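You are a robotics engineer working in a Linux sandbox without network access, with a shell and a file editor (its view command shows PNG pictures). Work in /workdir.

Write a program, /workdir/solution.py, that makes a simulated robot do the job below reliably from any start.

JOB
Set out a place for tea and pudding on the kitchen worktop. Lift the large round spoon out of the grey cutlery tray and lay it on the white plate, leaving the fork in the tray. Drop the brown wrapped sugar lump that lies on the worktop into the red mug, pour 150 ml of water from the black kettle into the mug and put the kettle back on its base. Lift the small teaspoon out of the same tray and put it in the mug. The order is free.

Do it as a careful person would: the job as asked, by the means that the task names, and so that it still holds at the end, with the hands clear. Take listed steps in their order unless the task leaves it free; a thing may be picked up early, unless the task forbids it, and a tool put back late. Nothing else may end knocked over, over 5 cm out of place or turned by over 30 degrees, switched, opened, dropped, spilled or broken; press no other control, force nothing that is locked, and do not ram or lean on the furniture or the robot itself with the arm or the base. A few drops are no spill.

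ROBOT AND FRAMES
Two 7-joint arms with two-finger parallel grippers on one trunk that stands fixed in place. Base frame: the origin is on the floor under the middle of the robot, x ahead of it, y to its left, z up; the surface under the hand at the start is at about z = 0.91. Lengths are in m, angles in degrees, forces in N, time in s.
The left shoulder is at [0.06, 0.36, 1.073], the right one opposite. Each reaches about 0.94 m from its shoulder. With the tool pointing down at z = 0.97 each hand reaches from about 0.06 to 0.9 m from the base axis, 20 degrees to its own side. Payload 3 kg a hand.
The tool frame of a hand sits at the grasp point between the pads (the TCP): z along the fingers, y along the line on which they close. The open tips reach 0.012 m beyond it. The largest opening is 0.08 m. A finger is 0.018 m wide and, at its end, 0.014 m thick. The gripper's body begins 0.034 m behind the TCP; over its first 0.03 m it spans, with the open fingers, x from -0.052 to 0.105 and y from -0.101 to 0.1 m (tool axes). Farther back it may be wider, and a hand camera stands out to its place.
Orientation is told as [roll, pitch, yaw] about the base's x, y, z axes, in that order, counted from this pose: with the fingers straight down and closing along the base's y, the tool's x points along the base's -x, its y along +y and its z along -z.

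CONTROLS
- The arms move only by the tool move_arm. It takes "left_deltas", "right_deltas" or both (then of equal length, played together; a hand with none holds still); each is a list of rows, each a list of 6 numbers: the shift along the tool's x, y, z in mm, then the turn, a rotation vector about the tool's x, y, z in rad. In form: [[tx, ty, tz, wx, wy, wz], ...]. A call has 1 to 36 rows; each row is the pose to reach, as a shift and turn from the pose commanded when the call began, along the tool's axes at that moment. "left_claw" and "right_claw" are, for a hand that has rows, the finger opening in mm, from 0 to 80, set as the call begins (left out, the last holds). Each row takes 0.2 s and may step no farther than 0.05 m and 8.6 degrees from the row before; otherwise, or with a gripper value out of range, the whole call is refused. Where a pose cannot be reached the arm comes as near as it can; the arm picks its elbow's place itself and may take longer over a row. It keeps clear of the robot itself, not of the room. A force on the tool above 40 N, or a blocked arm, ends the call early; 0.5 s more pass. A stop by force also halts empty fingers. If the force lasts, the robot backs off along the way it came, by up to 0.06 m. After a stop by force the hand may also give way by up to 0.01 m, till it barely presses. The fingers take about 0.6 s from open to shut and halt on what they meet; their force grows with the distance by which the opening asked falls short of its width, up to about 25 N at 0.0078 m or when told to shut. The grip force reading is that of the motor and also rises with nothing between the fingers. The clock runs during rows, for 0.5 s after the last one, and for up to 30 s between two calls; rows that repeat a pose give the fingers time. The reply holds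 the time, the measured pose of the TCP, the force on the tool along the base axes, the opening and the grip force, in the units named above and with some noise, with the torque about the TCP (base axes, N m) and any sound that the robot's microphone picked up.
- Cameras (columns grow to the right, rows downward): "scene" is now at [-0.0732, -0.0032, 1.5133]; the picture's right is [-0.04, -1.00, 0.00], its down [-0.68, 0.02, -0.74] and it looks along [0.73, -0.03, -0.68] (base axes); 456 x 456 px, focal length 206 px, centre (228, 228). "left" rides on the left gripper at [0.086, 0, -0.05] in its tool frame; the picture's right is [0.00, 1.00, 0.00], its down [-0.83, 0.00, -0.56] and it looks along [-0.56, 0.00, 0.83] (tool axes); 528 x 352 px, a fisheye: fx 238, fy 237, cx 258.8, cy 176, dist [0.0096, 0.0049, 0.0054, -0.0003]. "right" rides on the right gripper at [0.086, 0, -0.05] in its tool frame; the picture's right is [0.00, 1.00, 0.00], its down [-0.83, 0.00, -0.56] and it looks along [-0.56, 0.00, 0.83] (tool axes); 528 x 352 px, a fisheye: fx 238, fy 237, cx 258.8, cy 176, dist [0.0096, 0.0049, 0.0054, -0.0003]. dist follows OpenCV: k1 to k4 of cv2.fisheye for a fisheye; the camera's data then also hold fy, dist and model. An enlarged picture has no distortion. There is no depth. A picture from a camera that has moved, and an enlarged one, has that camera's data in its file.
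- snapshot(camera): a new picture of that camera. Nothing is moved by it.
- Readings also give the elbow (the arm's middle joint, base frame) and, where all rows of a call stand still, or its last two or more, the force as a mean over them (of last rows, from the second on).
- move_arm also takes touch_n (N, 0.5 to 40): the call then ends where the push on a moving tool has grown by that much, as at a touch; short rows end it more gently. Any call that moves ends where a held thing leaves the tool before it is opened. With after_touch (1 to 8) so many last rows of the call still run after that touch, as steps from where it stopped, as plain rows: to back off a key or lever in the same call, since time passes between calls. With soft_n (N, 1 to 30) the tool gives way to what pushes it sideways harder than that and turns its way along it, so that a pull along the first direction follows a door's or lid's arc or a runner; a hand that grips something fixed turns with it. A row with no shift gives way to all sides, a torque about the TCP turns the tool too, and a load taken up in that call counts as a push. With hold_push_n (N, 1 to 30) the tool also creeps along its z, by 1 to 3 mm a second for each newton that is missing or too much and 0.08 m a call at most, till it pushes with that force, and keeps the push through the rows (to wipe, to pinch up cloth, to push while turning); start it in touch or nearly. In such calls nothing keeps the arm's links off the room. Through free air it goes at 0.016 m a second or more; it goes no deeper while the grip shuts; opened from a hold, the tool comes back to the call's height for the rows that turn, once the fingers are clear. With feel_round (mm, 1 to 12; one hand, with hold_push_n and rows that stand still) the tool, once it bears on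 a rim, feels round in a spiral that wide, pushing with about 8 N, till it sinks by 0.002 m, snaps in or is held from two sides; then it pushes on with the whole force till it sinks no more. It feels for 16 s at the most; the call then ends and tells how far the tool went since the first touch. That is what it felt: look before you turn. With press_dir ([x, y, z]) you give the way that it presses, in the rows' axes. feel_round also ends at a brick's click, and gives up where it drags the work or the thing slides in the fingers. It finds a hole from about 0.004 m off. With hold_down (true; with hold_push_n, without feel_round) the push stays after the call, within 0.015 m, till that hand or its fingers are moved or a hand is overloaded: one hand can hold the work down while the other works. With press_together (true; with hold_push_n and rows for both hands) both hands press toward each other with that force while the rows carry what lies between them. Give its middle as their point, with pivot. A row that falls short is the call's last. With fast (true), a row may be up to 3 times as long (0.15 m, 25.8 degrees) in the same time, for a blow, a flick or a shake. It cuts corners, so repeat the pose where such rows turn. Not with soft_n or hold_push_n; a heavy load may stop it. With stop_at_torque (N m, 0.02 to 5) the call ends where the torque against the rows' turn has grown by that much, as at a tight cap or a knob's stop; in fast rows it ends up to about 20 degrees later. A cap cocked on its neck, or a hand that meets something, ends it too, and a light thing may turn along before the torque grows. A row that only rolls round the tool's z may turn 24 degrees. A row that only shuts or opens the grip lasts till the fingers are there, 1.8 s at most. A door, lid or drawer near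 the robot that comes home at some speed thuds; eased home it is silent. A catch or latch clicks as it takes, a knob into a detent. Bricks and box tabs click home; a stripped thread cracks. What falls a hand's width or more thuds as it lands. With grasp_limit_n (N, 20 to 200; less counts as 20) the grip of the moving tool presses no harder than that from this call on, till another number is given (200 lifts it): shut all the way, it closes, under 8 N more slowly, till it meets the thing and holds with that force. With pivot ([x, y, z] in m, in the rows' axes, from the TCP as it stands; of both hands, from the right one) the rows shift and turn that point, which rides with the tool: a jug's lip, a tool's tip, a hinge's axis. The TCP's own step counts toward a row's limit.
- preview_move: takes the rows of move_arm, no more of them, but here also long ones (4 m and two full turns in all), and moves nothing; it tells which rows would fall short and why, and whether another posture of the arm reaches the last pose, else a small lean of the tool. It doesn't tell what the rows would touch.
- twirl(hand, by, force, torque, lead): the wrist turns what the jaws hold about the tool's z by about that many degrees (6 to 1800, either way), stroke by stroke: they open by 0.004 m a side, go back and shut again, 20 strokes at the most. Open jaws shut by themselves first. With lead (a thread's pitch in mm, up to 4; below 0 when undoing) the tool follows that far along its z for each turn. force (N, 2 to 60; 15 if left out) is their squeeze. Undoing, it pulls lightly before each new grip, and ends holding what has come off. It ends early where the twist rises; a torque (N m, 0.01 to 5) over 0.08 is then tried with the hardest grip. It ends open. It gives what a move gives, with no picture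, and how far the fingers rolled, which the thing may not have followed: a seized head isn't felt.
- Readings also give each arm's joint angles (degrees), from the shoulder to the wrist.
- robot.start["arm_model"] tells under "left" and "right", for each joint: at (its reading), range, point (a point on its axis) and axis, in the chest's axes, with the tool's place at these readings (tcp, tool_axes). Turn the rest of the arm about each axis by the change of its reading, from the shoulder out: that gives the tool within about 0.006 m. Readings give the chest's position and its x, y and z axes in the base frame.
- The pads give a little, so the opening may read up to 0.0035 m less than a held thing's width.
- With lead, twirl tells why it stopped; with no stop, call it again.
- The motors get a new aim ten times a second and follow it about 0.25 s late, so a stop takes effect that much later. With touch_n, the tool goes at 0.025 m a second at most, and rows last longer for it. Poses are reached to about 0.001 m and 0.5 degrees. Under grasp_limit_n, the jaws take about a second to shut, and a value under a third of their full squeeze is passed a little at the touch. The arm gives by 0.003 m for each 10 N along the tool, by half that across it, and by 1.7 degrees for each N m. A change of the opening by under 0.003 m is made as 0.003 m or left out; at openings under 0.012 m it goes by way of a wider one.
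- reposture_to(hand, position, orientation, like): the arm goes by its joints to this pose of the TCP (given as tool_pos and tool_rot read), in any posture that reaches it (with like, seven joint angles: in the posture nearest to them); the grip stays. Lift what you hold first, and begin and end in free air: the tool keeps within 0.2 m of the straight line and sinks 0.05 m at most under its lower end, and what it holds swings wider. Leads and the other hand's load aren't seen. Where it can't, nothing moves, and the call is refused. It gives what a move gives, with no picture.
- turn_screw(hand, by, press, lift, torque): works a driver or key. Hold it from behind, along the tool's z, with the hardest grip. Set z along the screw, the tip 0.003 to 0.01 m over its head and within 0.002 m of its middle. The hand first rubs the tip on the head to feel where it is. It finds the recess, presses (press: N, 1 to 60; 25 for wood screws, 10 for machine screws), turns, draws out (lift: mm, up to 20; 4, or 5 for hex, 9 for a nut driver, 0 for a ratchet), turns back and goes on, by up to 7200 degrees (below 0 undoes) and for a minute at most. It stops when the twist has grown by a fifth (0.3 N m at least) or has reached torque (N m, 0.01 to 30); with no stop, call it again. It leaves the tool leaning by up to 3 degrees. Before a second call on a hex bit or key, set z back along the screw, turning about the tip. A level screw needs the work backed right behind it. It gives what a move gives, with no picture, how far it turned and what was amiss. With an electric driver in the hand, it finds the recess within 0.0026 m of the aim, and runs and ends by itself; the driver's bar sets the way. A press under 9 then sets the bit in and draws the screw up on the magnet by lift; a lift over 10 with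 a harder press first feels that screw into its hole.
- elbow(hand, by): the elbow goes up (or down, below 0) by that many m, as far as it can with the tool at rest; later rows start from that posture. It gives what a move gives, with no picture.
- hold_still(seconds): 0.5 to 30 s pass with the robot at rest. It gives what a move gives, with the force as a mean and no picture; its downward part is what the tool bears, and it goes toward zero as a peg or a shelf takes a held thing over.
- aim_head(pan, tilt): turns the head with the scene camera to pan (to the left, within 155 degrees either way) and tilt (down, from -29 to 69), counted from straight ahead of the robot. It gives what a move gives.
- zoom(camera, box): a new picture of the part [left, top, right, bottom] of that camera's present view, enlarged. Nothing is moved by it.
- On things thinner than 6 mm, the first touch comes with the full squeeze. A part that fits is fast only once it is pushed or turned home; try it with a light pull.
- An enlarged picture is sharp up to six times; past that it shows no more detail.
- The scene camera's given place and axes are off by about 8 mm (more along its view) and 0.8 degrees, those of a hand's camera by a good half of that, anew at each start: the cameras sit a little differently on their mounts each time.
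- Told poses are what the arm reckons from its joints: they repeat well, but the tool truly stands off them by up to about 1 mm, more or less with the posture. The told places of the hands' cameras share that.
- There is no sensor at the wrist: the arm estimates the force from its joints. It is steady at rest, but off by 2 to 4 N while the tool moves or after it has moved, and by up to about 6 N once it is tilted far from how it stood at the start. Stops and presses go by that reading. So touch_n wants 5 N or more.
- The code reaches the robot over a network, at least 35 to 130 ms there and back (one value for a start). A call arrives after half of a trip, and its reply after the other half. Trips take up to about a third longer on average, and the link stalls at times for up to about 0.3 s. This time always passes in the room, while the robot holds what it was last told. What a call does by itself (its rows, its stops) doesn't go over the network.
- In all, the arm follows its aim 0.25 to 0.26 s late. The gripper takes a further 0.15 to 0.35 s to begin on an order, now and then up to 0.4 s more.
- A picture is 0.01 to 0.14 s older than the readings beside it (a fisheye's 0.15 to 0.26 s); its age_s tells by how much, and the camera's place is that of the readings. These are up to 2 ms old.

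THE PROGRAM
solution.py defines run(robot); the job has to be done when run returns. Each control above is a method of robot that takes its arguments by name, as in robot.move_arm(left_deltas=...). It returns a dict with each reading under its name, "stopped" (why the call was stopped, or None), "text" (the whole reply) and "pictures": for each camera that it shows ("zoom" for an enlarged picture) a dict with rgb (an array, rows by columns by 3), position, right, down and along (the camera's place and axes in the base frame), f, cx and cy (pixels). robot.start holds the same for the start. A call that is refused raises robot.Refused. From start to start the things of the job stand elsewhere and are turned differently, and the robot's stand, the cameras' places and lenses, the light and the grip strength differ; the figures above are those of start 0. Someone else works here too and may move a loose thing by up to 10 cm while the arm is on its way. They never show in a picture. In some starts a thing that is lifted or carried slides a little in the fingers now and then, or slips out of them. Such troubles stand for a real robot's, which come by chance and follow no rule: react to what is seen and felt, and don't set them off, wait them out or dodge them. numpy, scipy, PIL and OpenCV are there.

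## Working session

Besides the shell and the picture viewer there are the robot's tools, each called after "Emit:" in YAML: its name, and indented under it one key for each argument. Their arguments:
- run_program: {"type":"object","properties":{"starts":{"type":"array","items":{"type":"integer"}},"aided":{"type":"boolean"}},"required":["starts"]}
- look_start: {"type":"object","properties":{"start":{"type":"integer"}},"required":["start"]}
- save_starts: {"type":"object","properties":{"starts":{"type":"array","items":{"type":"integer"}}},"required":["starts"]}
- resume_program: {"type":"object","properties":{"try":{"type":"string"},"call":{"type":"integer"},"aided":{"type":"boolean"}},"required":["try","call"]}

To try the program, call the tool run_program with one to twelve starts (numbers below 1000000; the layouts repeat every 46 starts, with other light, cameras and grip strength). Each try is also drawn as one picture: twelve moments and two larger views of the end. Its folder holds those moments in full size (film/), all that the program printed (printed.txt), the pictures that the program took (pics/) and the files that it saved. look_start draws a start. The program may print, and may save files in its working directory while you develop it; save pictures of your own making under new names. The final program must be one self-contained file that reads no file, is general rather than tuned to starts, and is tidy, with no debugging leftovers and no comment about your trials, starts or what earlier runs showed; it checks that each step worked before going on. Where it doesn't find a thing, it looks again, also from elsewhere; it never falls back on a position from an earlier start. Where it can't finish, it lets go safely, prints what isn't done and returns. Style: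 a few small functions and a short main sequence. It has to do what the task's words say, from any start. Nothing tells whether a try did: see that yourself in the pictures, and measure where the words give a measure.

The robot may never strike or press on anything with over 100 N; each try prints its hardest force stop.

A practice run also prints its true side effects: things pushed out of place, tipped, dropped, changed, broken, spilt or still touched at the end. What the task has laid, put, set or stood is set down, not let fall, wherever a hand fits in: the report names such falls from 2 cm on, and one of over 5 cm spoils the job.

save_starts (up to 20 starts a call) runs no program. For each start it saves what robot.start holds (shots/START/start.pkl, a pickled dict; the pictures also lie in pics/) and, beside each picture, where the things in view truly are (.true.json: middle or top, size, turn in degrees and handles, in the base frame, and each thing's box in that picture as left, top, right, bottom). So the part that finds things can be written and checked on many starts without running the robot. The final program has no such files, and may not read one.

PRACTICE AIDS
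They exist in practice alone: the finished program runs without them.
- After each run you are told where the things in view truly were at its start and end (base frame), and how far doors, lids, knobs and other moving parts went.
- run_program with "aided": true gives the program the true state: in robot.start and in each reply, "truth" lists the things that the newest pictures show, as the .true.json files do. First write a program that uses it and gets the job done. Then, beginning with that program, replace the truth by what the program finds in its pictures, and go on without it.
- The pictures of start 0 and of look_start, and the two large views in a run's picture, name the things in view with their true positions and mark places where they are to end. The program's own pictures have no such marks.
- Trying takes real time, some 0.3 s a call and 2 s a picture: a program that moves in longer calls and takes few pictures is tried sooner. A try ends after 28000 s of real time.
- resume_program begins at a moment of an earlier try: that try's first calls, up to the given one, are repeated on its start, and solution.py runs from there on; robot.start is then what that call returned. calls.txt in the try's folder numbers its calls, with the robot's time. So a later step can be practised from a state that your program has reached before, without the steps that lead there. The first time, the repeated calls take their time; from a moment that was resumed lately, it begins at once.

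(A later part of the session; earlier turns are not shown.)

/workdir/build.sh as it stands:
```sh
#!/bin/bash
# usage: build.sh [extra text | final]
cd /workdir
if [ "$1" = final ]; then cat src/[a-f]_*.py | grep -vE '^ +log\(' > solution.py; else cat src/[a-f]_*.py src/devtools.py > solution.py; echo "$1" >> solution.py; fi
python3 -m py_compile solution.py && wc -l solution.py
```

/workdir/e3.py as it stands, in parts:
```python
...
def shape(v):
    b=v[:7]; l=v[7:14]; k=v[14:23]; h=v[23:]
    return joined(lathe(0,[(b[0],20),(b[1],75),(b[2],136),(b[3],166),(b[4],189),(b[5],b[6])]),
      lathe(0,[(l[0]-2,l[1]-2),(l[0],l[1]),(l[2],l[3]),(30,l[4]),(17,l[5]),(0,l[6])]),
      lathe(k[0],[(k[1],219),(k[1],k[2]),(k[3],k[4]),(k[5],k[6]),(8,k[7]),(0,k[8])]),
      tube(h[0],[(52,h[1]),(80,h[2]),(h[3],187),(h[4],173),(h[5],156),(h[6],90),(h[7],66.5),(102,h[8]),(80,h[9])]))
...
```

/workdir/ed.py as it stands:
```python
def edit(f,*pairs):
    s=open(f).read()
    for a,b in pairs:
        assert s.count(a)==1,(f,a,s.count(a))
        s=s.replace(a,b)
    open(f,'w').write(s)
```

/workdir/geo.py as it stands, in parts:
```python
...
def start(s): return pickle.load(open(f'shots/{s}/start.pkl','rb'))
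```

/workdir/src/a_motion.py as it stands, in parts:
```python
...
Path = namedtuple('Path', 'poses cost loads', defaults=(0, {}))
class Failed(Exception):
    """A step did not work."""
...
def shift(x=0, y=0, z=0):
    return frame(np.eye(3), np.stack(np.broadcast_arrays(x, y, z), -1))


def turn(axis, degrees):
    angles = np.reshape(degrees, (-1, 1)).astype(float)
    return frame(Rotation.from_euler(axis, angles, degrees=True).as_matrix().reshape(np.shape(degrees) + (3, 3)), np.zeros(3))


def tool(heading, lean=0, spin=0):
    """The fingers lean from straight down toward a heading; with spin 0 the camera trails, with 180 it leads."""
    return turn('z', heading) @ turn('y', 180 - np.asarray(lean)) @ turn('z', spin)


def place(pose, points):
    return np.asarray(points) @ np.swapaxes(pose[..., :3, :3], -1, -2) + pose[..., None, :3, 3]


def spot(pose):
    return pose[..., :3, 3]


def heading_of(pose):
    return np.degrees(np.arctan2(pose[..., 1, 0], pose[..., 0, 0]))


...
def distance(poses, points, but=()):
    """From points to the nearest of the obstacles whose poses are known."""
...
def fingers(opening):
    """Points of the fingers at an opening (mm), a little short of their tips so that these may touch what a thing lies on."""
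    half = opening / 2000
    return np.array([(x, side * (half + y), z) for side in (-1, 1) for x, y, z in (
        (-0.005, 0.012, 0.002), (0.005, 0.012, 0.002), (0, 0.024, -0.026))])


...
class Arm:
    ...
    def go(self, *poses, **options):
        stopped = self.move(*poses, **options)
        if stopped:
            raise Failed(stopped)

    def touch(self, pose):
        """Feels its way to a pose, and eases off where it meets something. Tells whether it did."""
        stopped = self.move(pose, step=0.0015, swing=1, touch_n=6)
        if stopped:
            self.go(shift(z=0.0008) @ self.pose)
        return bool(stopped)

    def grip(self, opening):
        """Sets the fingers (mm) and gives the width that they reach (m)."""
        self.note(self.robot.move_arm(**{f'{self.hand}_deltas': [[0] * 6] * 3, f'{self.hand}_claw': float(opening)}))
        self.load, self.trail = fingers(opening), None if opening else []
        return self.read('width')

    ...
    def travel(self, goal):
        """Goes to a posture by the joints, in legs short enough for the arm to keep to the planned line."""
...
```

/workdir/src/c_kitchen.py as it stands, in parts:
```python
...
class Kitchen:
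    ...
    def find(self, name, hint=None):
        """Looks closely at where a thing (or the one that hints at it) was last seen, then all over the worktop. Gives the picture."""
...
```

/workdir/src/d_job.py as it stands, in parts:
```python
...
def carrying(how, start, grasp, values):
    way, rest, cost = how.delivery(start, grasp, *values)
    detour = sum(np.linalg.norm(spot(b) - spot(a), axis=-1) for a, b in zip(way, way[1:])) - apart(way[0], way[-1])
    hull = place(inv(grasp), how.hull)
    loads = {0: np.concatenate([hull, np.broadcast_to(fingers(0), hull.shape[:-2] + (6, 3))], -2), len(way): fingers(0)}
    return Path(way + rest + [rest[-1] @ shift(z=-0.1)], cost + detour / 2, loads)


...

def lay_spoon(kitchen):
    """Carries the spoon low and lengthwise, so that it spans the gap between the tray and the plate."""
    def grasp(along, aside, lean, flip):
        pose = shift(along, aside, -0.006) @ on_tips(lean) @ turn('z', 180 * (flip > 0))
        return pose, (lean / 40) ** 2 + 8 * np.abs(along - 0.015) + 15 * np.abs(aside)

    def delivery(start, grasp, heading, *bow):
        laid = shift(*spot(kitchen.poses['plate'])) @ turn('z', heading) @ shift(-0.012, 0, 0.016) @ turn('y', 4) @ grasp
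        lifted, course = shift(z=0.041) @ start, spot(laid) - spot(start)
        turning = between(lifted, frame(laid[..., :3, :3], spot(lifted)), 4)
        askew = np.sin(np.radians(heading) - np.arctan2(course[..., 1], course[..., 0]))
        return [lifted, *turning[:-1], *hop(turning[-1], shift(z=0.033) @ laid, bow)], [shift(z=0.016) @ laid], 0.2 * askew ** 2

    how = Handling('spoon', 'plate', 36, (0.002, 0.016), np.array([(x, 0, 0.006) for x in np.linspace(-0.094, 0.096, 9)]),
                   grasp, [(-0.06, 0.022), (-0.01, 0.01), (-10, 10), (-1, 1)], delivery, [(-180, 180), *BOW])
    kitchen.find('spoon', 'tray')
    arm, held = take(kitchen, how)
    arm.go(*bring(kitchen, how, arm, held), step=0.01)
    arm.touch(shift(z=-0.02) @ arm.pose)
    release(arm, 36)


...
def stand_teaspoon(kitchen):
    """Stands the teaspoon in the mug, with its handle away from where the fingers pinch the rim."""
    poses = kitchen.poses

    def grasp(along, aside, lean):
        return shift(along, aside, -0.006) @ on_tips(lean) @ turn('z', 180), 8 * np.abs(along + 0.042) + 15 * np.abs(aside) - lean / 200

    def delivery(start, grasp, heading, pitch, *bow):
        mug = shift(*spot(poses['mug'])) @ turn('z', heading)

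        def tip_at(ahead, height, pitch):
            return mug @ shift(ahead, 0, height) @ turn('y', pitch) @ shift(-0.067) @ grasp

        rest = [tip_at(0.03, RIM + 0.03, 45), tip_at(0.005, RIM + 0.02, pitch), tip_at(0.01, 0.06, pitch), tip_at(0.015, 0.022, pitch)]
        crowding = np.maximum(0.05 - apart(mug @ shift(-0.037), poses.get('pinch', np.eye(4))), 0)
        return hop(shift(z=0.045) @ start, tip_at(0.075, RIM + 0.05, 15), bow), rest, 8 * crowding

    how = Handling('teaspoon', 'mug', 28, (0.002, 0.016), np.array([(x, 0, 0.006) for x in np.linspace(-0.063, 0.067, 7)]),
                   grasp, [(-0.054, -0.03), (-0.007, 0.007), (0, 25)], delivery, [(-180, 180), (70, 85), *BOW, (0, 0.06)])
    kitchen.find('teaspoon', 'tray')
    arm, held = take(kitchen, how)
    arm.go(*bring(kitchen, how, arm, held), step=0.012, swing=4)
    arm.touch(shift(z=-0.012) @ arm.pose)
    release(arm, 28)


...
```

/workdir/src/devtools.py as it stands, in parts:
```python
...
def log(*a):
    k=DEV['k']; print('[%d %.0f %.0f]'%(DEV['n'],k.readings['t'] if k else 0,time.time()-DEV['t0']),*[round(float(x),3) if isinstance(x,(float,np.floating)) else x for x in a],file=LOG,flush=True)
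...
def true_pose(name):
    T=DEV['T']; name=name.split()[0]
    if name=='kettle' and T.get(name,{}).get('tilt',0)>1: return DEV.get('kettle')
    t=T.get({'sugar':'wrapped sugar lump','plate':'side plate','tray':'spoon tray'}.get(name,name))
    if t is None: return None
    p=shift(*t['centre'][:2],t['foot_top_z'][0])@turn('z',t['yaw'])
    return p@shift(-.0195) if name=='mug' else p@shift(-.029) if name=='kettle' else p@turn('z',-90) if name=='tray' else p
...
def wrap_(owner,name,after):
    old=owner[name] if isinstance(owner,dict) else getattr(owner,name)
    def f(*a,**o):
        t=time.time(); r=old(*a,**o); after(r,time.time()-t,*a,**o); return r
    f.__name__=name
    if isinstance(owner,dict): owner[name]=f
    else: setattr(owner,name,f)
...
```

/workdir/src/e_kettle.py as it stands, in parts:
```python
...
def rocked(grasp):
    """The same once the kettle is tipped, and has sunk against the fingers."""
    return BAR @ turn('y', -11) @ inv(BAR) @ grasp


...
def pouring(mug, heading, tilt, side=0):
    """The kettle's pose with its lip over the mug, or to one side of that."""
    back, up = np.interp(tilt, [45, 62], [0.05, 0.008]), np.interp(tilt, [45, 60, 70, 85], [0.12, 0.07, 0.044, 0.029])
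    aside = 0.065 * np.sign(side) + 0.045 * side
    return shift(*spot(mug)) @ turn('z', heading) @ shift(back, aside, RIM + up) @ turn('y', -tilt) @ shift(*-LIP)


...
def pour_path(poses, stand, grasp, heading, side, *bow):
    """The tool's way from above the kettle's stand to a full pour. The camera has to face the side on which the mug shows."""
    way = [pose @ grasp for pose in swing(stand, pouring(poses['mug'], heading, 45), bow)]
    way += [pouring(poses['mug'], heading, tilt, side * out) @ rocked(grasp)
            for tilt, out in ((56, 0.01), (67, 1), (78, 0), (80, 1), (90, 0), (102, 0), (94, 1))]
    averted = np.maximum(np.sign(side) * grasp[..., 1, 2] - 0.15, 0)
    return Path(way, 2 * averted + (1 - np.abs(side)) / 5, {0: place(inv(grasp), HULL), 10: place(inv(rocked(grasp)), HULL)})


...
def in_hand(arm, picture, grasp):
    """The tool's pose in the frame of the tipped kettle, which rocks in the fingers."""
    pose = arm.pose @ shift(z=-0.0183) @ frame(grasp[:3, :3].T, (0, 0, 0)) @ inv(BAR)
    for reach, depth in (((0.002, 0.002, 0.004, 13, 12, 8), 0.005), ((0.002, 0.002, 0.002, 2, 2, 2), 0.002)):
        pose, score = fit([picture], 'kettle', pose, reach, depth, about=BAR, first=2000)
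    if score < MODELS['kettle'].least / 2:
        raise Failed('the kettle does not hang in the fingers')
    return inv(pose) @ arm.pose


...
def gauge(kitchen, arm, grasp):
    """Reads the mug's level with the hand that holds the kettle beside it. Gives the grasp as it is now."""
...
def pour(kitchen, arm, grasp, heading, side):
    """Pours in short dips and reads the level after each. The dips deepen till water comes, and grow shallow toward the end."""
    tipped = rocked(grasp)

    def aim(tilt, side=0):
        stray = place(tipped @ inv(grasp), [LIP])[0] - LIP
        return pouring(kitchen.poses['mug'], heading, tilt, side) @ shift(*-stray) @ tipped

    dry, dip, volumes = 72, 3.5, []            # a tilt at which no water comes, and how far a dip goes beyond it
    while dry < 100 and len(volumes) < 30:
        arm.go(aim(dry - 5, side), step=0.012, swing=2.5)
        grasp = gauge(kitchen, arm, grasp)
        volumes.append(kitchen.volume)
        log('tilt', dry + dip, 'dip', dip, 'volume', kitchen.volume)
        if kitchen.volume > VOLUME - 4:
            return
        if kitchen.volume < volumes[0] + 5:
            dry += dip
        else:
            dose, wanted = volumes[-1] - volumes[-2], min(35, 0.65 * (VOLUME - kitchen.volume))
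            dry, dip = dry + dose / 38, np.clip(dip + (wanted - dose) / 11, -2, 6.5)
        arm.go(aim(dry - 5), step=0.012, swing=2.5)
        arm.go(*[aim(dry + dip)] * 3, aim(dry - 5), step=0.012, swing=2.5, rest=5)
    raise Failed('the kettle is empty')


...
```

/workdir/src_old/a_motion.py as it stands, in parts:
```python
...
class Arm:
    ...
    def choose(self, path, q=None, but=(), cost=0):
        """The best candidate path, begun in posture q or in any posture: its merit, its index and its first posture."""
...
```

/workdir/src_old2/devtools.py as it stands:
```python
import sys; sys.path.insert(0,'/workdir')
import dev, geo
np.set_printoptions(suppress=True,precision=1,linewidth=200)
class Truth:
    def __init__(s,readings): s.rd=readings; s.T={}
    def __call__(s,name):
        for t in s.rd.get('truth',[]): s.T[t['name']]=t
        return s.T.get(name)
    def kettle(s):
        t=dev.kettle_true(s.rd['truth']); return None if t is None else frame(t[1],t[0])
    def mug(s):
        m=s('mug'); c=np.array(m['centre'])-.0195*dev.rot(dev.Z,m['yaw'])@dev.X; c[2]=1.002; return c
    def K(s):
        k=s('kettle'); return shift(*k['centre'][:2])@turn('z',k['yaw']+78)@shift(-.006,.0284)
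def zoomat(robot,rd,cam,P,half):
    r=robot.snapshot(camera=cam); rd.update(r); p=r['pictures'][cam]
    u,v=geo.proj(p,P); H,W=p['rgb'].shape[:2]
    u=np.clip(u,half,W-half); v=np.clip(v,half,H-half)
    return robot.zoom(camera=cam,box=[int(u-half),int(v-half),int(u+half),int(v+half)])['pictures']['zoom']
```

```bash
cd /workdir; cat > /tmp/p.py <<'EOF'
from ed import edit
edit('src/e_kettle.py',
("turn('y', -11)","turn('y', -13)"),
("np.interp(tilt, [45, 62], [0.05, 0.008]), np.interp(tilt, [45, 60, 70, 85], [0.12, 0.07, 0.044, 0.029])","np.interp(tilt, [45, 62], [0.05, 0.018]), np.interp(tilt, [45, 60, 70, 85], [0.12, 0.066, 0.039, 0.024])"),
("((56, 0.01), (67, 1), (78, 0), (80, 1), (90, 0), (102, 0), (94, 1))","((55, 0.01), (66, 1), (77, 0), (79, 1), (89, 0), (100, 0), (92, 1))"),
("(((0.002, 0.002, 0.004, 13, 12, 8), 0.005), ((0.002, 0.002, 0.002, 2, 2, 2), 0.002))","(((0.002, 0.002, 0.004, 13, 1, 3), 0.005), ((0.002, 0.002, 0.002, 2, 0.5, 1), 0.002))"),
("grasp = gauge(kitchen, arm, grasp)","grasp = gauge(kitchen, arm, tipped)"),
("dry, dip, volumes = 72, 3.5, []            #","dry, dip, volumes = 71, 3.5, []              #"),
)
edit('src/a_motion.py',
("(-0.005, 0.012, 0.002), (0.005, 0.012, 0.002), (0, 0.024, -0.026))","(0, 0.003, 0.002), (-0.005, 0.012, 0.002), (0.005, 0.012, 0.002), (0, 0.024, -0.026))"))
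edit('src/d_job.py',
("hull.shape[:-2] + (6, 3))","hull.shape[:-2] + fingers(0).shape)"),
('''def lay_spoon(kitchen):''','''def free_handle(kitchen, name, along):
    """Where a spoon's handle lies too near a wall for a finger to go between, the shut fingertips draw it away."""
    handle = kitchen.poses[name] @ shift(along)
    right, left = distance(kitchen.poses, place(handle, [(0, -0.002, 0.01), (0, 0.002, 0.01)]), ['room worktop', 'plate'])
    if min(right, left) > 0.026 or abs(left - right) < 0.002:
        return

    def path(flip, aside):
        down = handle @ shift(0, aside * np.sign(left - right)) @ tool(90 * np.sign(flip)) @ shift(z=-0.012)
        drawn = shift(*handle[:3, 1] * np.sign(left - right) * (0.035 - min(right, left))) @ down
        return Path([shift(z=0.05) @ down, down, drawn, shift(z=0.05) @ drawn], 10 * aside, {0: fingers(0)})

    values, q, arm = kitchen.choose(f'free the {name}', path, [(-1, 1), (0, 0.007)])
    _, down, drawn, above = path(*values).poses
    arm.travel(q)
    arm.grip(0)
    arm.touch(shift(z=-0.004) @ down)
    arm.go(shift(*spot(drawn) - spot(down)) @ arm.pose, step=0.003, hold_push_n=4)
    arm.go(above)
    arm.grip(28)
    kitchen.find(name, 'tray')


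def lay_spoon(kitchen):'''),
("    kitchen.find('spoon', 'tray')\n","    kitchen.find('spoon', 'tray')\n    free_handle(kitchen, 'spoon', 0)\n"),
("    kitchen.find('teaspoon', 'tray')\n","    kitchen.find('teaspoon', 'tray')\n    free_handle(kitchen, 'teaspoon', -0.04)\n"),
)
EOF
PYTHONPATH=. python3 /tmp/p.py
cat > src/x8.py <<'EOF'
_bring=bring; DROP=[1]
def bring(k,how,arm,grasp):
    if DROP:
        DROP.pop(); d=[.010,.016,.022,.028][int(k.robot.start['pictures']['left']['f']*1000)%1 if 0 else PICK(k)]
        arm.go(shift(z=.03)@arm.pose); arm.go(shift(*(-d*k.poses['room'][:3,1]))@arm.pose); log('drop',d); arm.grip(20); raise Failed('dropped')
    return _bring(k,how,arm,grasp)
def PICK(k):
    import geo
    return next(i for i,s in enumerate(STARTS) if np.allclose(geo.start(s)['left_tool_pos'],k.robot.start['left_tool_pos'],atol=1e-3))
STARTS=[16,18,19,20]
def _fh(r,t,k,n,a): T=true_pose('tray'); log('after free',spot(inv(T)@true_pose(n))*1000,heading_of(inv(T)@true_pose(n)),'tray',spot(T)*1000,heading_of(T))
wrap_(G,'free_handle',_fh)
_fh2=free_handle
def free_handle(k,n,a): _fh(0,0,k,n,a); _fh2(k,n,a)
STEPS=[(stand_teaspoon,teaspoon_in_mug)]
EOF
./build.sh "$(cat src/x8.py)"
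```

```text
1452 solution.py
```

Emit:
run_program:
  starts: [16,18,19,20]
  aided: true

```text
start 16: the program crashed; ended at 56 s after 35 calls; force stops 0; side effects: cutlery is still touched; picture: runs/047_start16/film.png
truly, at the start (base frame, m): spoon middle [0.6, 0.325, 0.917], turned 0.0 degrees; side plate middle [0.602, 0.149, 0.921], turned 89.0 degrees; wrapped sugar lump middle [0.599, -0.289, 0.916], turned 167.0 degrees; mug middle [0.674, -0.116, 0.956], turned 70.0 degrees; kettle middle [0.866, 0.036, 1.03], turned -78.0 degrees; teaspoon middle [0.6, 0.415, 0.917], turned 0.0 degrees
truly, at the end (base frame, m): spoon middle [0.6, 0.325, 0.917], turned 0.0 degrees; side plate middle [0.602, 0.149, 0.921], turned 89.0 degrees; wrapped sugar lump middle [0.599, -0.289, 0.916], turned 167.0 degrees; mug middle [0.674, -0.116, 0.956], turned 70.0 degrees; kettle middle [0.866, 0.036, 1.03], turned -78.0 degrees; teaspoon middle [0.6, 0.414, 0.917], turned 1.0 degrees; spoon tray middle [0.6, 0.38, 0.925], turned 90.0 degrees; fork middle [0.6, 0.465, 0.917], turned 0.0 degrees; dishwasher rinse key middle [0.448, 0.474, 0.835], slid to -0.0 (shut 0.0, open 0.003); dishwasher start key middle [0.448, 0.385, 0.815], slid to -0.0 (shut 0.0, open 0.003); dishwasher quick key middle [0.448, 0.512, 0.835], slid to -0.0 (shut 0.0, open 0.003); dishwasher eco key middle [0.448, 0.55, 0.835], slid to -0.0 (shut 0.0, open 0.003); dishwasher power key middle [0.448, 0.593, 0.835], slid to -0.0 (shut 0.0, open 0.003); kettle cord middle [0.947, 0.434, 0.945]; sink plug middle [0.92, 0.61, 0.925], turned 0.0 degrees; dishwasher door middle [0.475, 0.486, 0.511], turned to 0.0 degrees (shut 0.0, open 89.0)
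truly, parts that move: dishwasher power key slides from 0 (shut) to 3 (open) mm: -0 at the start, -0 to -0 on the way, -0 at the end; dishwasher eco key slides from 0 (shut) to 3 (open) mm: -0 at the start, -0 to -0 on the way, -0 at the end; dishwasher quick key slides from 0 (shut) to 3 (open) mm: -0 at the start, -0 to -0 on the way, -0 at the end; dishwasher rinse key slides from 0 (shut) to 3 (open) mm: -0 at the start, -0 to -0 on the way, -0 at the end; dishwasher start key slides from 0 (shut) to 3 (open) mm: -0 at the start, -0 to -0 on the way, -0 at the end; tap lever turns from 0 (shut) to 28 (open) degrees: -0 at the start, -0 to -0 on the way, -0 at the end; dishwasher door turns from 0 (shut) to 89 (open) degrees: 0 at the start, 0 to 0 on the way, 0 at the end
Traceback (most recent call last):
  File "solution.py", line 1300, in run
    if not (ready and attempt(kitchen, step, check)):
                      ~~~~~~~^^^^^^^^^^^^^^^^^^^^^^
  File "solution.py", line 1364, in f
    t=time.time(); r=old(*a,**o); after(r,time.time()-t,*a,**o); return r
                     ~~~^^^^^^^^
  File "solution.py", line 1287, in attempt
    safely(kitchen, Kitchen.survey, step)
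    ~~~~~~^^^^^^^^^^^^^^^^^^^^^^^^^^^^^^^
  File "solution.py", line 1278, in safely
    return [action(kitchen) for action in actions][-1]
            ~~~~~~^^^^^^^^^
  File "solution.py", line 913, in stand_teaspoon
    arm.go(*bring(kitchen, how, arm, held), step=0.012, swing=4)
            ~~~~~^^^^^^^^^^^^^^^^^^^^^^^^^
  File "solution.py", line 1441, in bring
    DROP.pop(); d=[.010,.016,.022,.028][int(k.robot.start['pictures']['left']['f']*1000)%1 if 0 else PICK(k)]
                                                                                                     ~~~~^^^
  File "solution.py", line 1446, in PICK
    return next(i for i,s in enumerate(STARTS) if np.allclose(geo.start(s)['left_tool_pos'],k.robot.start['left_tool_pos'],atol=1e-3))
  File "solution.py", line 1446, in <genexpr>
    return next(i for i,s in enumerate(STARTS) if np.allclose(geo.start(s)['left_tool_pos'],k.robot.start['left_tool_pos'],atol=1e-3))
                                                              ~~~~~~~~~^^^
  File "/workdir/geo.py", line 29, in start
    def start(s): return pickle.load(open(f'shots/{s}/start.pkl','rb'))
                                     ~~~~^^^^^^^^^^^^^^^^^^^^^^^^^^^^^
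FileNotFoundError: [Errno 2] No such file or directory: 'shots/16/start.pkl'

start 18: the program crashed; ended at 56 s after 34 calls; force stops 0; side effects: cutlery is still touched; picture: runs/047_start18/film.png
truly, at the start (base frame, m): spoon middle [0.6, 0.225, 0.917], turned 0.0 degrees; side plate middle [0.632, 0.041, 0.921], turned 77.0 degrees; wrapped sugar lump middle [0.671, -0.308, 0.916], turned -35.0 degrees; mug middle [0.542, -0.175, 0.956], turned -7.0 degrees; kettle middle [0.866, -0.064, 1.03], turned -78.0 degrees; teaspoon middle [0.6, 0.315, 0.917], turned 0.0 degrees; spoon tray middle [0.6, 0.28, 0.925], turned 90.0 degrees; fork middle [0.6, 0.365, 0.917], turned 0.0 degrees; kettle lid middle [0.861, -0.039, 1.136], turned to -0.0 degrees (shut 0.0, open 82.0); kettle switch middle [0.78, -0.107, 0.948], turned to 0.0 degrees (shut 0.0, open 14.0)
truly, at the end (base frame, m): spoon middle [0.601, 0.225, 0.917], turned 0.0 degrees; side plate middle [0.632, 0.041, 0.921], turned 77.0 degrees; wrapped sugar lump middle [0.671, -0.308, 0.916], turned -35.0 degrees; mug middle [0.542, -0.175, 0.956], turned -7.0 degrees; kettle middle [0.866, -0.064, 1.03], turned -78.0 degrees; teaspoon middle [0.601, 0.315, 0.917], turned 1.0 degrees; spoon tray middle [0.601, 0.28, 0.925], turned 90.0 degrees; fork middle [0.601, 0.365, 0.917], turned 0.0 degrees; dishwasher rinse key middle [0.448, 0.374, 0.835], slid to -0.0 (shut 0.0, open 0.003); dishwasher quick key middle [0.448, 0.412, 0.835], slid to -0.0 (shut 0.0, open 0.003); dishwasher eco key middle [0.448, 0.45, 0.835], slid to -0.0 (shut 0.0, open 0.003); dishwasher power key middle [0.448, 0.493, 0.835], slid to -0.0 (shut 0.0, open 0.003); kettle cord middle [0.947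, 0.334, 0.945]; sink plug middle [0.92, 0.51, 0.925], turned 0.0 degrees; dishwasher door middle [0.475, 0.386, 0.511], turned to 0.0 degrees (shut 0.0, open 89.0); tap lever middle [0.823, 0.626, 1.064], turned to -0.0 degrees (shut 0.0, open 28.0)
truly, parts that move: kettle lid turns from 0 (shut) to 82 (open) degrees: -0 at the start, -0 to -0 on the way, -0 at the end; kettle switch turns from 0 (shut) to 14 (open) degrees: 0 at the start, 0 to 0 on the way, 0 at the end; dishwasher eco key slides from 0 (shut) to 3 (open) mm: -0 at the start, -0 to -0 on the way, -0 at the end; dishwasher quick key slides from 0 (shut) to 3 (open) mm: -0 at the start, -0 to -0 on the way, -0 at the end; dishwasher rinse key slides from 0 (shut) to 3 (open) mm: -0 at the start, -0 to -0 on the way, -0 at the end; dishwasher power key slides from 0 (shut) to 3 (open) mm: -0 at the start, -0 to -0 on the way, -0 at the end; tap lever turns from 0 (shut) to 28 (open) degrees: -0 at the start, -0 to -0 on the way, -0 at the end; dishwasher door turns from 0 (shut) to 89 (open) degrees: 0 at the start, 0 to 0 on the way, 0 at the end
Traceback (most recent call last):
  File "solution.py", line 1300, in run
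    if not (ready and attempt(kitchen, step, check)):
                      ~~~~~~~^^^^^^^^^^^^^^^^^^^^^^
  File "solution.py", line 1364, in f
    t=time.time(); r=old(*a,**o); after(r,time.time()-t,*a,**o); return r
                     ~~~^^^^^^^^
  File "solution.py", line 1287, in attempt
    safely(kitchen, Kitchen.survey, step)
    ~~~~~~^^^^^^^^^^^^^^^^^^^^^^^^^^^^^^^
  File "solution.py", line 1278, in safely
    return [action(kitchen) for action in actions][-1]
            ~~~~~~^^^^^^^^^
  File "solution.py", line 913, in stand_teaspoon
    arm.go(*bring(kitchen, how, arm, held), step=0.012, swing=4)
            ~~~~~^^^^^^^^^^^^^^^^^^^^^^^^^
  File "solution.py", line 1441, in bring
    DROP.pop(); d=[.010,.016,.022,.028][int(k.robot.start['pictures']['left']['f']*1000)%1 if 0 else PICK(k)]
                                                                                                     ~~~~^^^
  File "solution.py", line 1446, in PICK
    return next(i for i,s in enumerate(STARTS) if np.allclose(geo.start(s)['left_tool_pos'],k.robot.start['left_tool_pos'],atol=1e-3))
  File "solution.py", line 1446, in <genexpr>
    return next(i for i,s in enumerate(STARTS) if np.allclose(geo.start(s)['left_tool_pos'],k.robot.start['left_tool_pos'],atol=1e-3))
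                                                              ~~~~~~~~~^^^
  File "/workdir/geo.py", line 29, in start
    def start(s): return pickle.load(open(f'shots/{s}/start.pkl','rb'))
                                     ~~~~^^^^^^^^^^^^^^^^^^^^^^^^^^^^^
FileNotFoundError: [Errno 2] No such file or directory: 'shots/16/start.pkl'

start 19: the program ran to its end; ended at 307 s after 128 calls; force stops 0; side effects: none; picture: runs/047_start19/film.png
truly, at the start (base frame, m): spoon middle [0.6, 0.225, 0.917], turned 0.0 degrees; side plate middle [0.601, 0.041, 0.921], turned -17.0 degrees; wrapped sugar lump middle [0.744, -0.323, 0.916], turned -81.0 degrees; mug middle [0.672, -0.225, 0.956], turned -171.0 degrees; kettle middle [0.866, -0.064, 1.03], turned -78.0 degrees; teaspoon middle [0.6, 0.315, 0.917], turned 0.0 degrees; kettle lid middle [0.861, -0.039, 1.136], turned to -0.0 degrees (shut 0.0, open 82.0); kettle switch middle [0.78, -0.107, 0.948], turned to 0.0 degrees (shut 0.0, open 14.0); spoon tray middle [0.6, 0.28, 0.925], turned 90.0 degrees
truly, at the end (base frame, m): spoon middle [0.6, 0.225, 0.917], turned 0.0 degrees; side plate middle [0.601, 0.041, 0.921], turned -17.0 degrees; wrapped sugar lump middle [0.744, -0.323, 0.916], turned -81.0 degrees; mug middle [0.672, -0.225, 0.956], turned -171.0 degrees; kettle middle [0.866, -0.064, 1.03], turned -78.0 degrees; teaspoon middle [0.6, 0.315, 0.917], turned 0.0 degrees; dishwasher power key middle [0.448, 0.493, 0.835], slid to -0.0 (shut 0.0, open 0.003)
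truly, parts that move: kettle lid turns from 0 (shut) to 82 (open) degrees: -0 at the start, -0 to -0 on the way, -0 at the end; kettle switch turns from 0 (shut) to 14 (open) degrees: 0 at the start, 0 to 0 on the way, 0 at the end; dishwasher power key slides from 0 (shut) to 3 (open) mm: -0 at the start, -0 to -0 on the way, -0 at the end; dishwasher eco key slides from 0 (shut) to 3 (open) mm: -0 at the start, -0 to -0 on the way, -0 at the end; dishwasher quick key slides from 0 (shut) to 3 (open) mm: -0 at the start, -0 to -0 on the way, -0 at the end; dishwasher rinse key slides from 0 (shut) to 3 (open) mm: -0 at the start, -0 to -0 on the way, -0 at the end; tap lever turns from 0 (shut) to 28 (open) degrees: -0 at the start, -0 to -0 on the way, -0 at the end; dishwasher start key slides from 0 (shut) to 3 (open) mm: -0 at the start, -0 to -0 on the way, -0 at the end
no arm can handle the teaspoon
no arm can handle the teaspoon
no arm can handle the teaspoon
no arm can handle the teaspoon
no arm can handle the teaspoon
not done: stand teaspoon

start 20: the program ran to its end; ended at 300 s after 122 calls; force stops 0; side effects: none; picture: runs/047_start20/film.png
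truly, at the start (base frame, m): spoon middle [0.6, 0.275, 0.917], turned 0.0 degrees; side plate middle [0.588, 0.087, 0.921], turned -21.0 degrees; wrapped sugar lump middle [0.446, -0.318, 0.916], turned -162.0 degrees; mug middle [0.618, -0.265, 0.956], turned -179.0 degrees; kettle middle [0.866, -0.014, 1.03], turned -78.0 degrees; teaspoon middle [0.6, 0.365, 0.917], turned 0.0 degrees; kettle lid middle [0.861, 0.011, 1.136], turned to -0.0 degrees (shut 0.0, open 82.0); spoon tray middle [0.6, 0.33, 0.925], turned 90.0 degrees; fork middle [0.6, 0.415, 0.917], turned 0.0 degrees; kettle switch middle [0.78, -0.057, 0.948], turned to 0.0 degrees (shut 0.0, open 14.0)
truly, at the end (base frame, m): spoon middle [0.6, 0.275, 0.917], turned 0.0 degrees; side plate middle [0.588, 0.087, 0.921], turned -21.0 degrees; wrapped sugar lump middle [0.446, -0.318, 0.916], turned -162.0 degrees; mug middle [0.618, -0.265, 0.956], turned -179.0 degrees; kettle middle [0.866, -0.014, 1.03], turned -78.0 degrees; kettle base top [0.86, 0.015, 0.927], turned 0.0 degrees; teaspoon middle [0.6, 0.365, 0.917], turned 0.0 degrees
truly, parts that move: kettle lid turns from 0 (shut) to 82 (open) degrees: -0 at the start, -0 to -0 on the way, -0 at the end; kettle switch turns from 0 (shut) to 14 (open) degrees: 0 at the start, 0 to 0 on the way, 0 at the end; dishwasher start key slides from 0 (shut) to 3 (open) mm: -0 at the start, -0 to -0 on the way, -0 at the end; dishwasher rinse key slides from 0 (shut) to 3 (open) mm: -0 at the start, -0 to -0 on the way, -0 at the end; dishwasher quick key slides from 0 (shut) to 3 (open) mm: -0 at the start, -0 to -0 on the way, -0 at the end; dishwasher eco key slides from 0 (shut) to 3 (open) mm: -0 at the start, -0 to -0 on the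 way, -0 at the end; dishwasher power key slides from 0 (shut) to 3 (open) mm: -0 at the start, -0 to -0 on the way, -0 at the end; tap lever turns from 0 (shut) to 28 (open) degrees: -0 at the start, -0 to -0 on the way, -0 at the end
no arm can handle the teaspoon
no arm can handle the teaspoon
no arm can handle the teaspoon
no arm can handle the teaspoon
no arm can handle the teaspoon
not done: stand teaspoon
```

```bash
cd /workdir && ls && ls src && wc -l src/*.py && cat build.sh && cat src/x8.py && tail -n 40 runs/047_start19/log.txt
```

```text
__pycache__
build.sh
dev.py
dry.py
ds.py
e1.py
e2.py
e3.py
e4.py
e5.py
e6.py
ed.py
flow.py
flow2.py
flow3.py
flow4.py
flow5.py
g1.py
g2.py
g3.py
g4.py
g5.py
g6.py
g7.py
g8.py
g9.py
geo.py
h1.py
h10.py
h11.py
h12.py
h13.py
h2.py
h3.py
h4.py
h5.py
h6.py
h7.py
h8.py
h9.py
i1.py
i2.py
i3.py
i4.py
i5.py
i6.py
i7.py
i8.py
kin.py
layouts.py
mine
mont.py
pics
plantest.py
reach.py
rect.py
room.py
runs
shots
solution.py
src
src_old
src_old2
src_old3
src_old4
start0
study.py
study2.py
study3.py
study4.py
study5.py
study6.py
study7.py
sum.sh
t1.py
t10.py
t2.py
t3.py
t4.py
t5.py
t6.py
t7.py
t8.py
t9.py
tst.py
v1.py
v10.py
v11.py
v12.py
v13.py
v14.py
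v2.py
v3.py
v4.py
v5.py
v6.py
v7.py
v8.py
v9.py
vt.py
w1.py
w2.py
w3.py
w4.py
a_motion.py
b_vision.py
c_kitchen.py
d_job.py
devtools.py
e_kettle.py
exp1.py
exp2.py
f_main.py
kdev.py
x1.py
x2.py
x3.py
x4.py
x5.py
x6.py
x7.py
x8.py
  372 src/a_motion.py
  209 src/b_vision.py
  144 src/c_kitchen.py
  254 src/d_job.py
  135 src/devtools.py
  281 src/e_kettle.py
   41 src/exp1.py
   24 src/exp2.py
   42 src/f_main.py
   31 src/kdev.py
   19 src/x1.py
    9 src/x2.py
   16 src/x3.py
   22 src/x4.py
   27 src/x5.py
   18 src/x6.py
   38 src/x7.py
   15 src/x8.py
 1697 total
#!/bin/bash
# usage: build.sh [extra text | final]
cd /workdir
if [ "$1" = final ]; then cat src/[a-f]_*.py | grep -vE '^ +log\(' > solution.py; else cat src/[a-f]_*.py src/devtools.py > solution.py; echo "$1" >> solution.py; fi
python3 -m py_compile solution.py && wc -l solution.py
_bring=bring; DROP=[1]
def bring(k,how,arm,grasp):
    if DROP:
        DROP.pop(); d=[.010,.016,.022,.028][int(k.robot.start['pictures']['left']['f']*1000)%1 if 0 else PICK(k)]
        arm.go(shift(z=.03)@arm.pose); arm.go(shift(*(-d*k.poses['room'][:3,1]))@arm.pose); log('drop',d); arm.grip(20); raise Failed('dropped')
    return _bring(k,how,arm,grasp)
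def PICK(k):
    import geo
    return next(i for i,s in enumerate(STARTS) if np.allclose(geo.start(s)['left_tool_pos'],k.robot.start['left_tool_pos'],atol=1e-3))
STARTS=[16,18,19,20]
def _fh(r,t,k,n,a): T=true_pose('tray'); log('after free',spot(inv(T)@true_pose(n))*1000,heading_of(inv(T)@true_pose(n)),'tray',spot(T)*1000,heading_of(T))
wrap_(G,'free_handle',_fh)
_fh2=free_handle
def free_handle(k,n,a): _fh(0,0,k,n,a); _fh2(k,n,a)
STEPS=[(stand_teaspoon,teaspoon_in_mug)]
[22 26 32] after free [ 0. 35.  4.] 0.0 tray [600. 280. 910.] 0.0
[22 26 32] after free [ 0. 35.  4.] 0.0 tray [600. 280. 910.] 0.0
[22 26 62] PRINT no arm can handle the teaspoon
[24 52 79] DEVIATES move_arm left from [ -4.7  12.6   1.9 101.8  20.1  82.5  46.9] want [-5.9 13.8  1.2 93.6 19.4 89.7 47.6] got [-5.9 13.9  1.1 93.5 19.5 89.7 47.5] gap -0.004
[34 70 93] sees mug True [0.68] err [ 0.8 -2.5  0. ] rot [ 0.   0.  -0.3]
[34 70 93] rim 0.598 1.285 188
[42 83 105] survey [0.88, 0.65, 0.61, 0.85] plate [-6.9 -2.7  0. ] tray [ 0.  -0.9  0. ] sugar [ -5.6 -11.4   0. ] mug [ 0.8 -2.5  0. ] kettle [ 6.3 12.1  0. ]
[45 88 110] sees teaspoon True [0.9, 0.88, 0.77, 0.74] err [-0.4 -0.3  0.4] rot [0.  0.  0.3]
[45 88 110] sees tray True [0.61] err [0.4 0.7 0. ] rot [  0.    0.  179.7]
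[45 88 110] after free [ 0. 35.  4.] 0.0 tray [600. 280. 910.] 0.0
[45 88 110] after free [ 0. 35.  4.] 0.0 tray [600. 280. 910.] 0.0
[45 88 131] PRINT no arm can handle the teaspoon
[54 123 155] sees mug True [0.73] err [ 0.7 -2.2  0. ] rot [ 0.   0.  -0.1]
[54 123 155] rim 0.784 1.381 88
[62 134 164] survey [0.88, 0.64, 0.59, 0.85] plate [-6.9 -2.7  0. ] tray [0.4 0.7 0. ] sugar [ -5.6 -11.4   0. ] mug [ 0.7 -2.2  0. ] kettle [ 6.3 12.1  0. ]
[66 139 170] sees teaspoon True [0.91, 0.85, 0.77, 0.73] err [-0.7 -0.3 -0.5] rot [0.  0.  0.3]
[66 139 170] sees tray True [0.61] err [-0.1 -0.1  0. ] rot [ 0.   0.  -0.4]
[66 139 170] after free [ 0. 35.  4.] 0.0 tray [600. 280. 910.] 0.0
[66 139 170] after free [ 0. 35.  4.] 0.0 tray [600. 280. 910.] 0.0
[66 139 191] PRINT no arm can handle the teaspoon
[77 178 217] sees mug True [0.71] err [ 0.5 -2.2  0. ] rot [0.  0.  0.2]
[77 178 217] rim 0.715 1.277 260
[85 190 228] survey [0.88, 0.64, 0.58, 0.85] plate [-6.9 -2.7  0. ] tray [-0.1 -0.1  0. ] sugar [ -5.6 -11.4   0. ] mug [ 0.5 -2.2  0. ] kettle [ 6.3 12.1  0. ]
[89 196 233] sees teaspoon True [0.92, 0.88, 0.79, 0.74] err [-0.4 -0.3 -0.5] rot [0.  0.  0.3]
[89 196 233] sees tray True [0.57] err [ 0. -0.  0.] rot [  0.    0.  179.8]
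[89 196 233] after free [ 0. 35.  4.] 0.0 tray [600. 280. 910.] 0.0
[89 196 233] after free [ 0. 35.  4.] 0.0 tray [600. 280. 910.] 0.0
[89 196 254] PRINT no arm can handle the teaspoon
[99 235 280] sees mug True [0.71] err [ 0.7 -2.2  0. ] rot [ 0.   0.  -0.4]
[99 235 280] rim 0.912 1.437 158
[107 248 292] survey [0.88, 0.65, 0.6, 0.85] plate [-6.9 -2.7  0. ] tray [ 0. -0.  0.] sugar [ -5.6 -11.4   0. ] mug [ 0.7 -2.2  0. ] kettle [ 6.3 12.1  0. ]
[112 256 300] sees teaspoon True [0.91, 0.88, 0.78, 0.74] err [-2.1 -0.4  0.7] rot [0.  0.  0.2]
[112 256 300] sees tray True [0.67] err [-0.4 -0.5  0. ] rot [ 0.   0.  -0.3]
[112 256 300] after free [ 0. 35.  4.] 0.0 tray [600. 280. 910.] 0.0
[112 256 300] after free [ 0. 35.  4.] 0.0 tray [600. 280. 910.] 0.0
[112 256 321] PRINT no arm can handle the teaspoon
[124 300 351] sees mug True [0.73] err [ 0.8 -2.2  0. ] rot [ 0.   0.  -0.2]
[124 300 351] rim 0.823 1.372 10
[124 300 351] === FAILED stand_teaspoon real 334s
[124 300 351] PRINT not done: stand teaspoon
```

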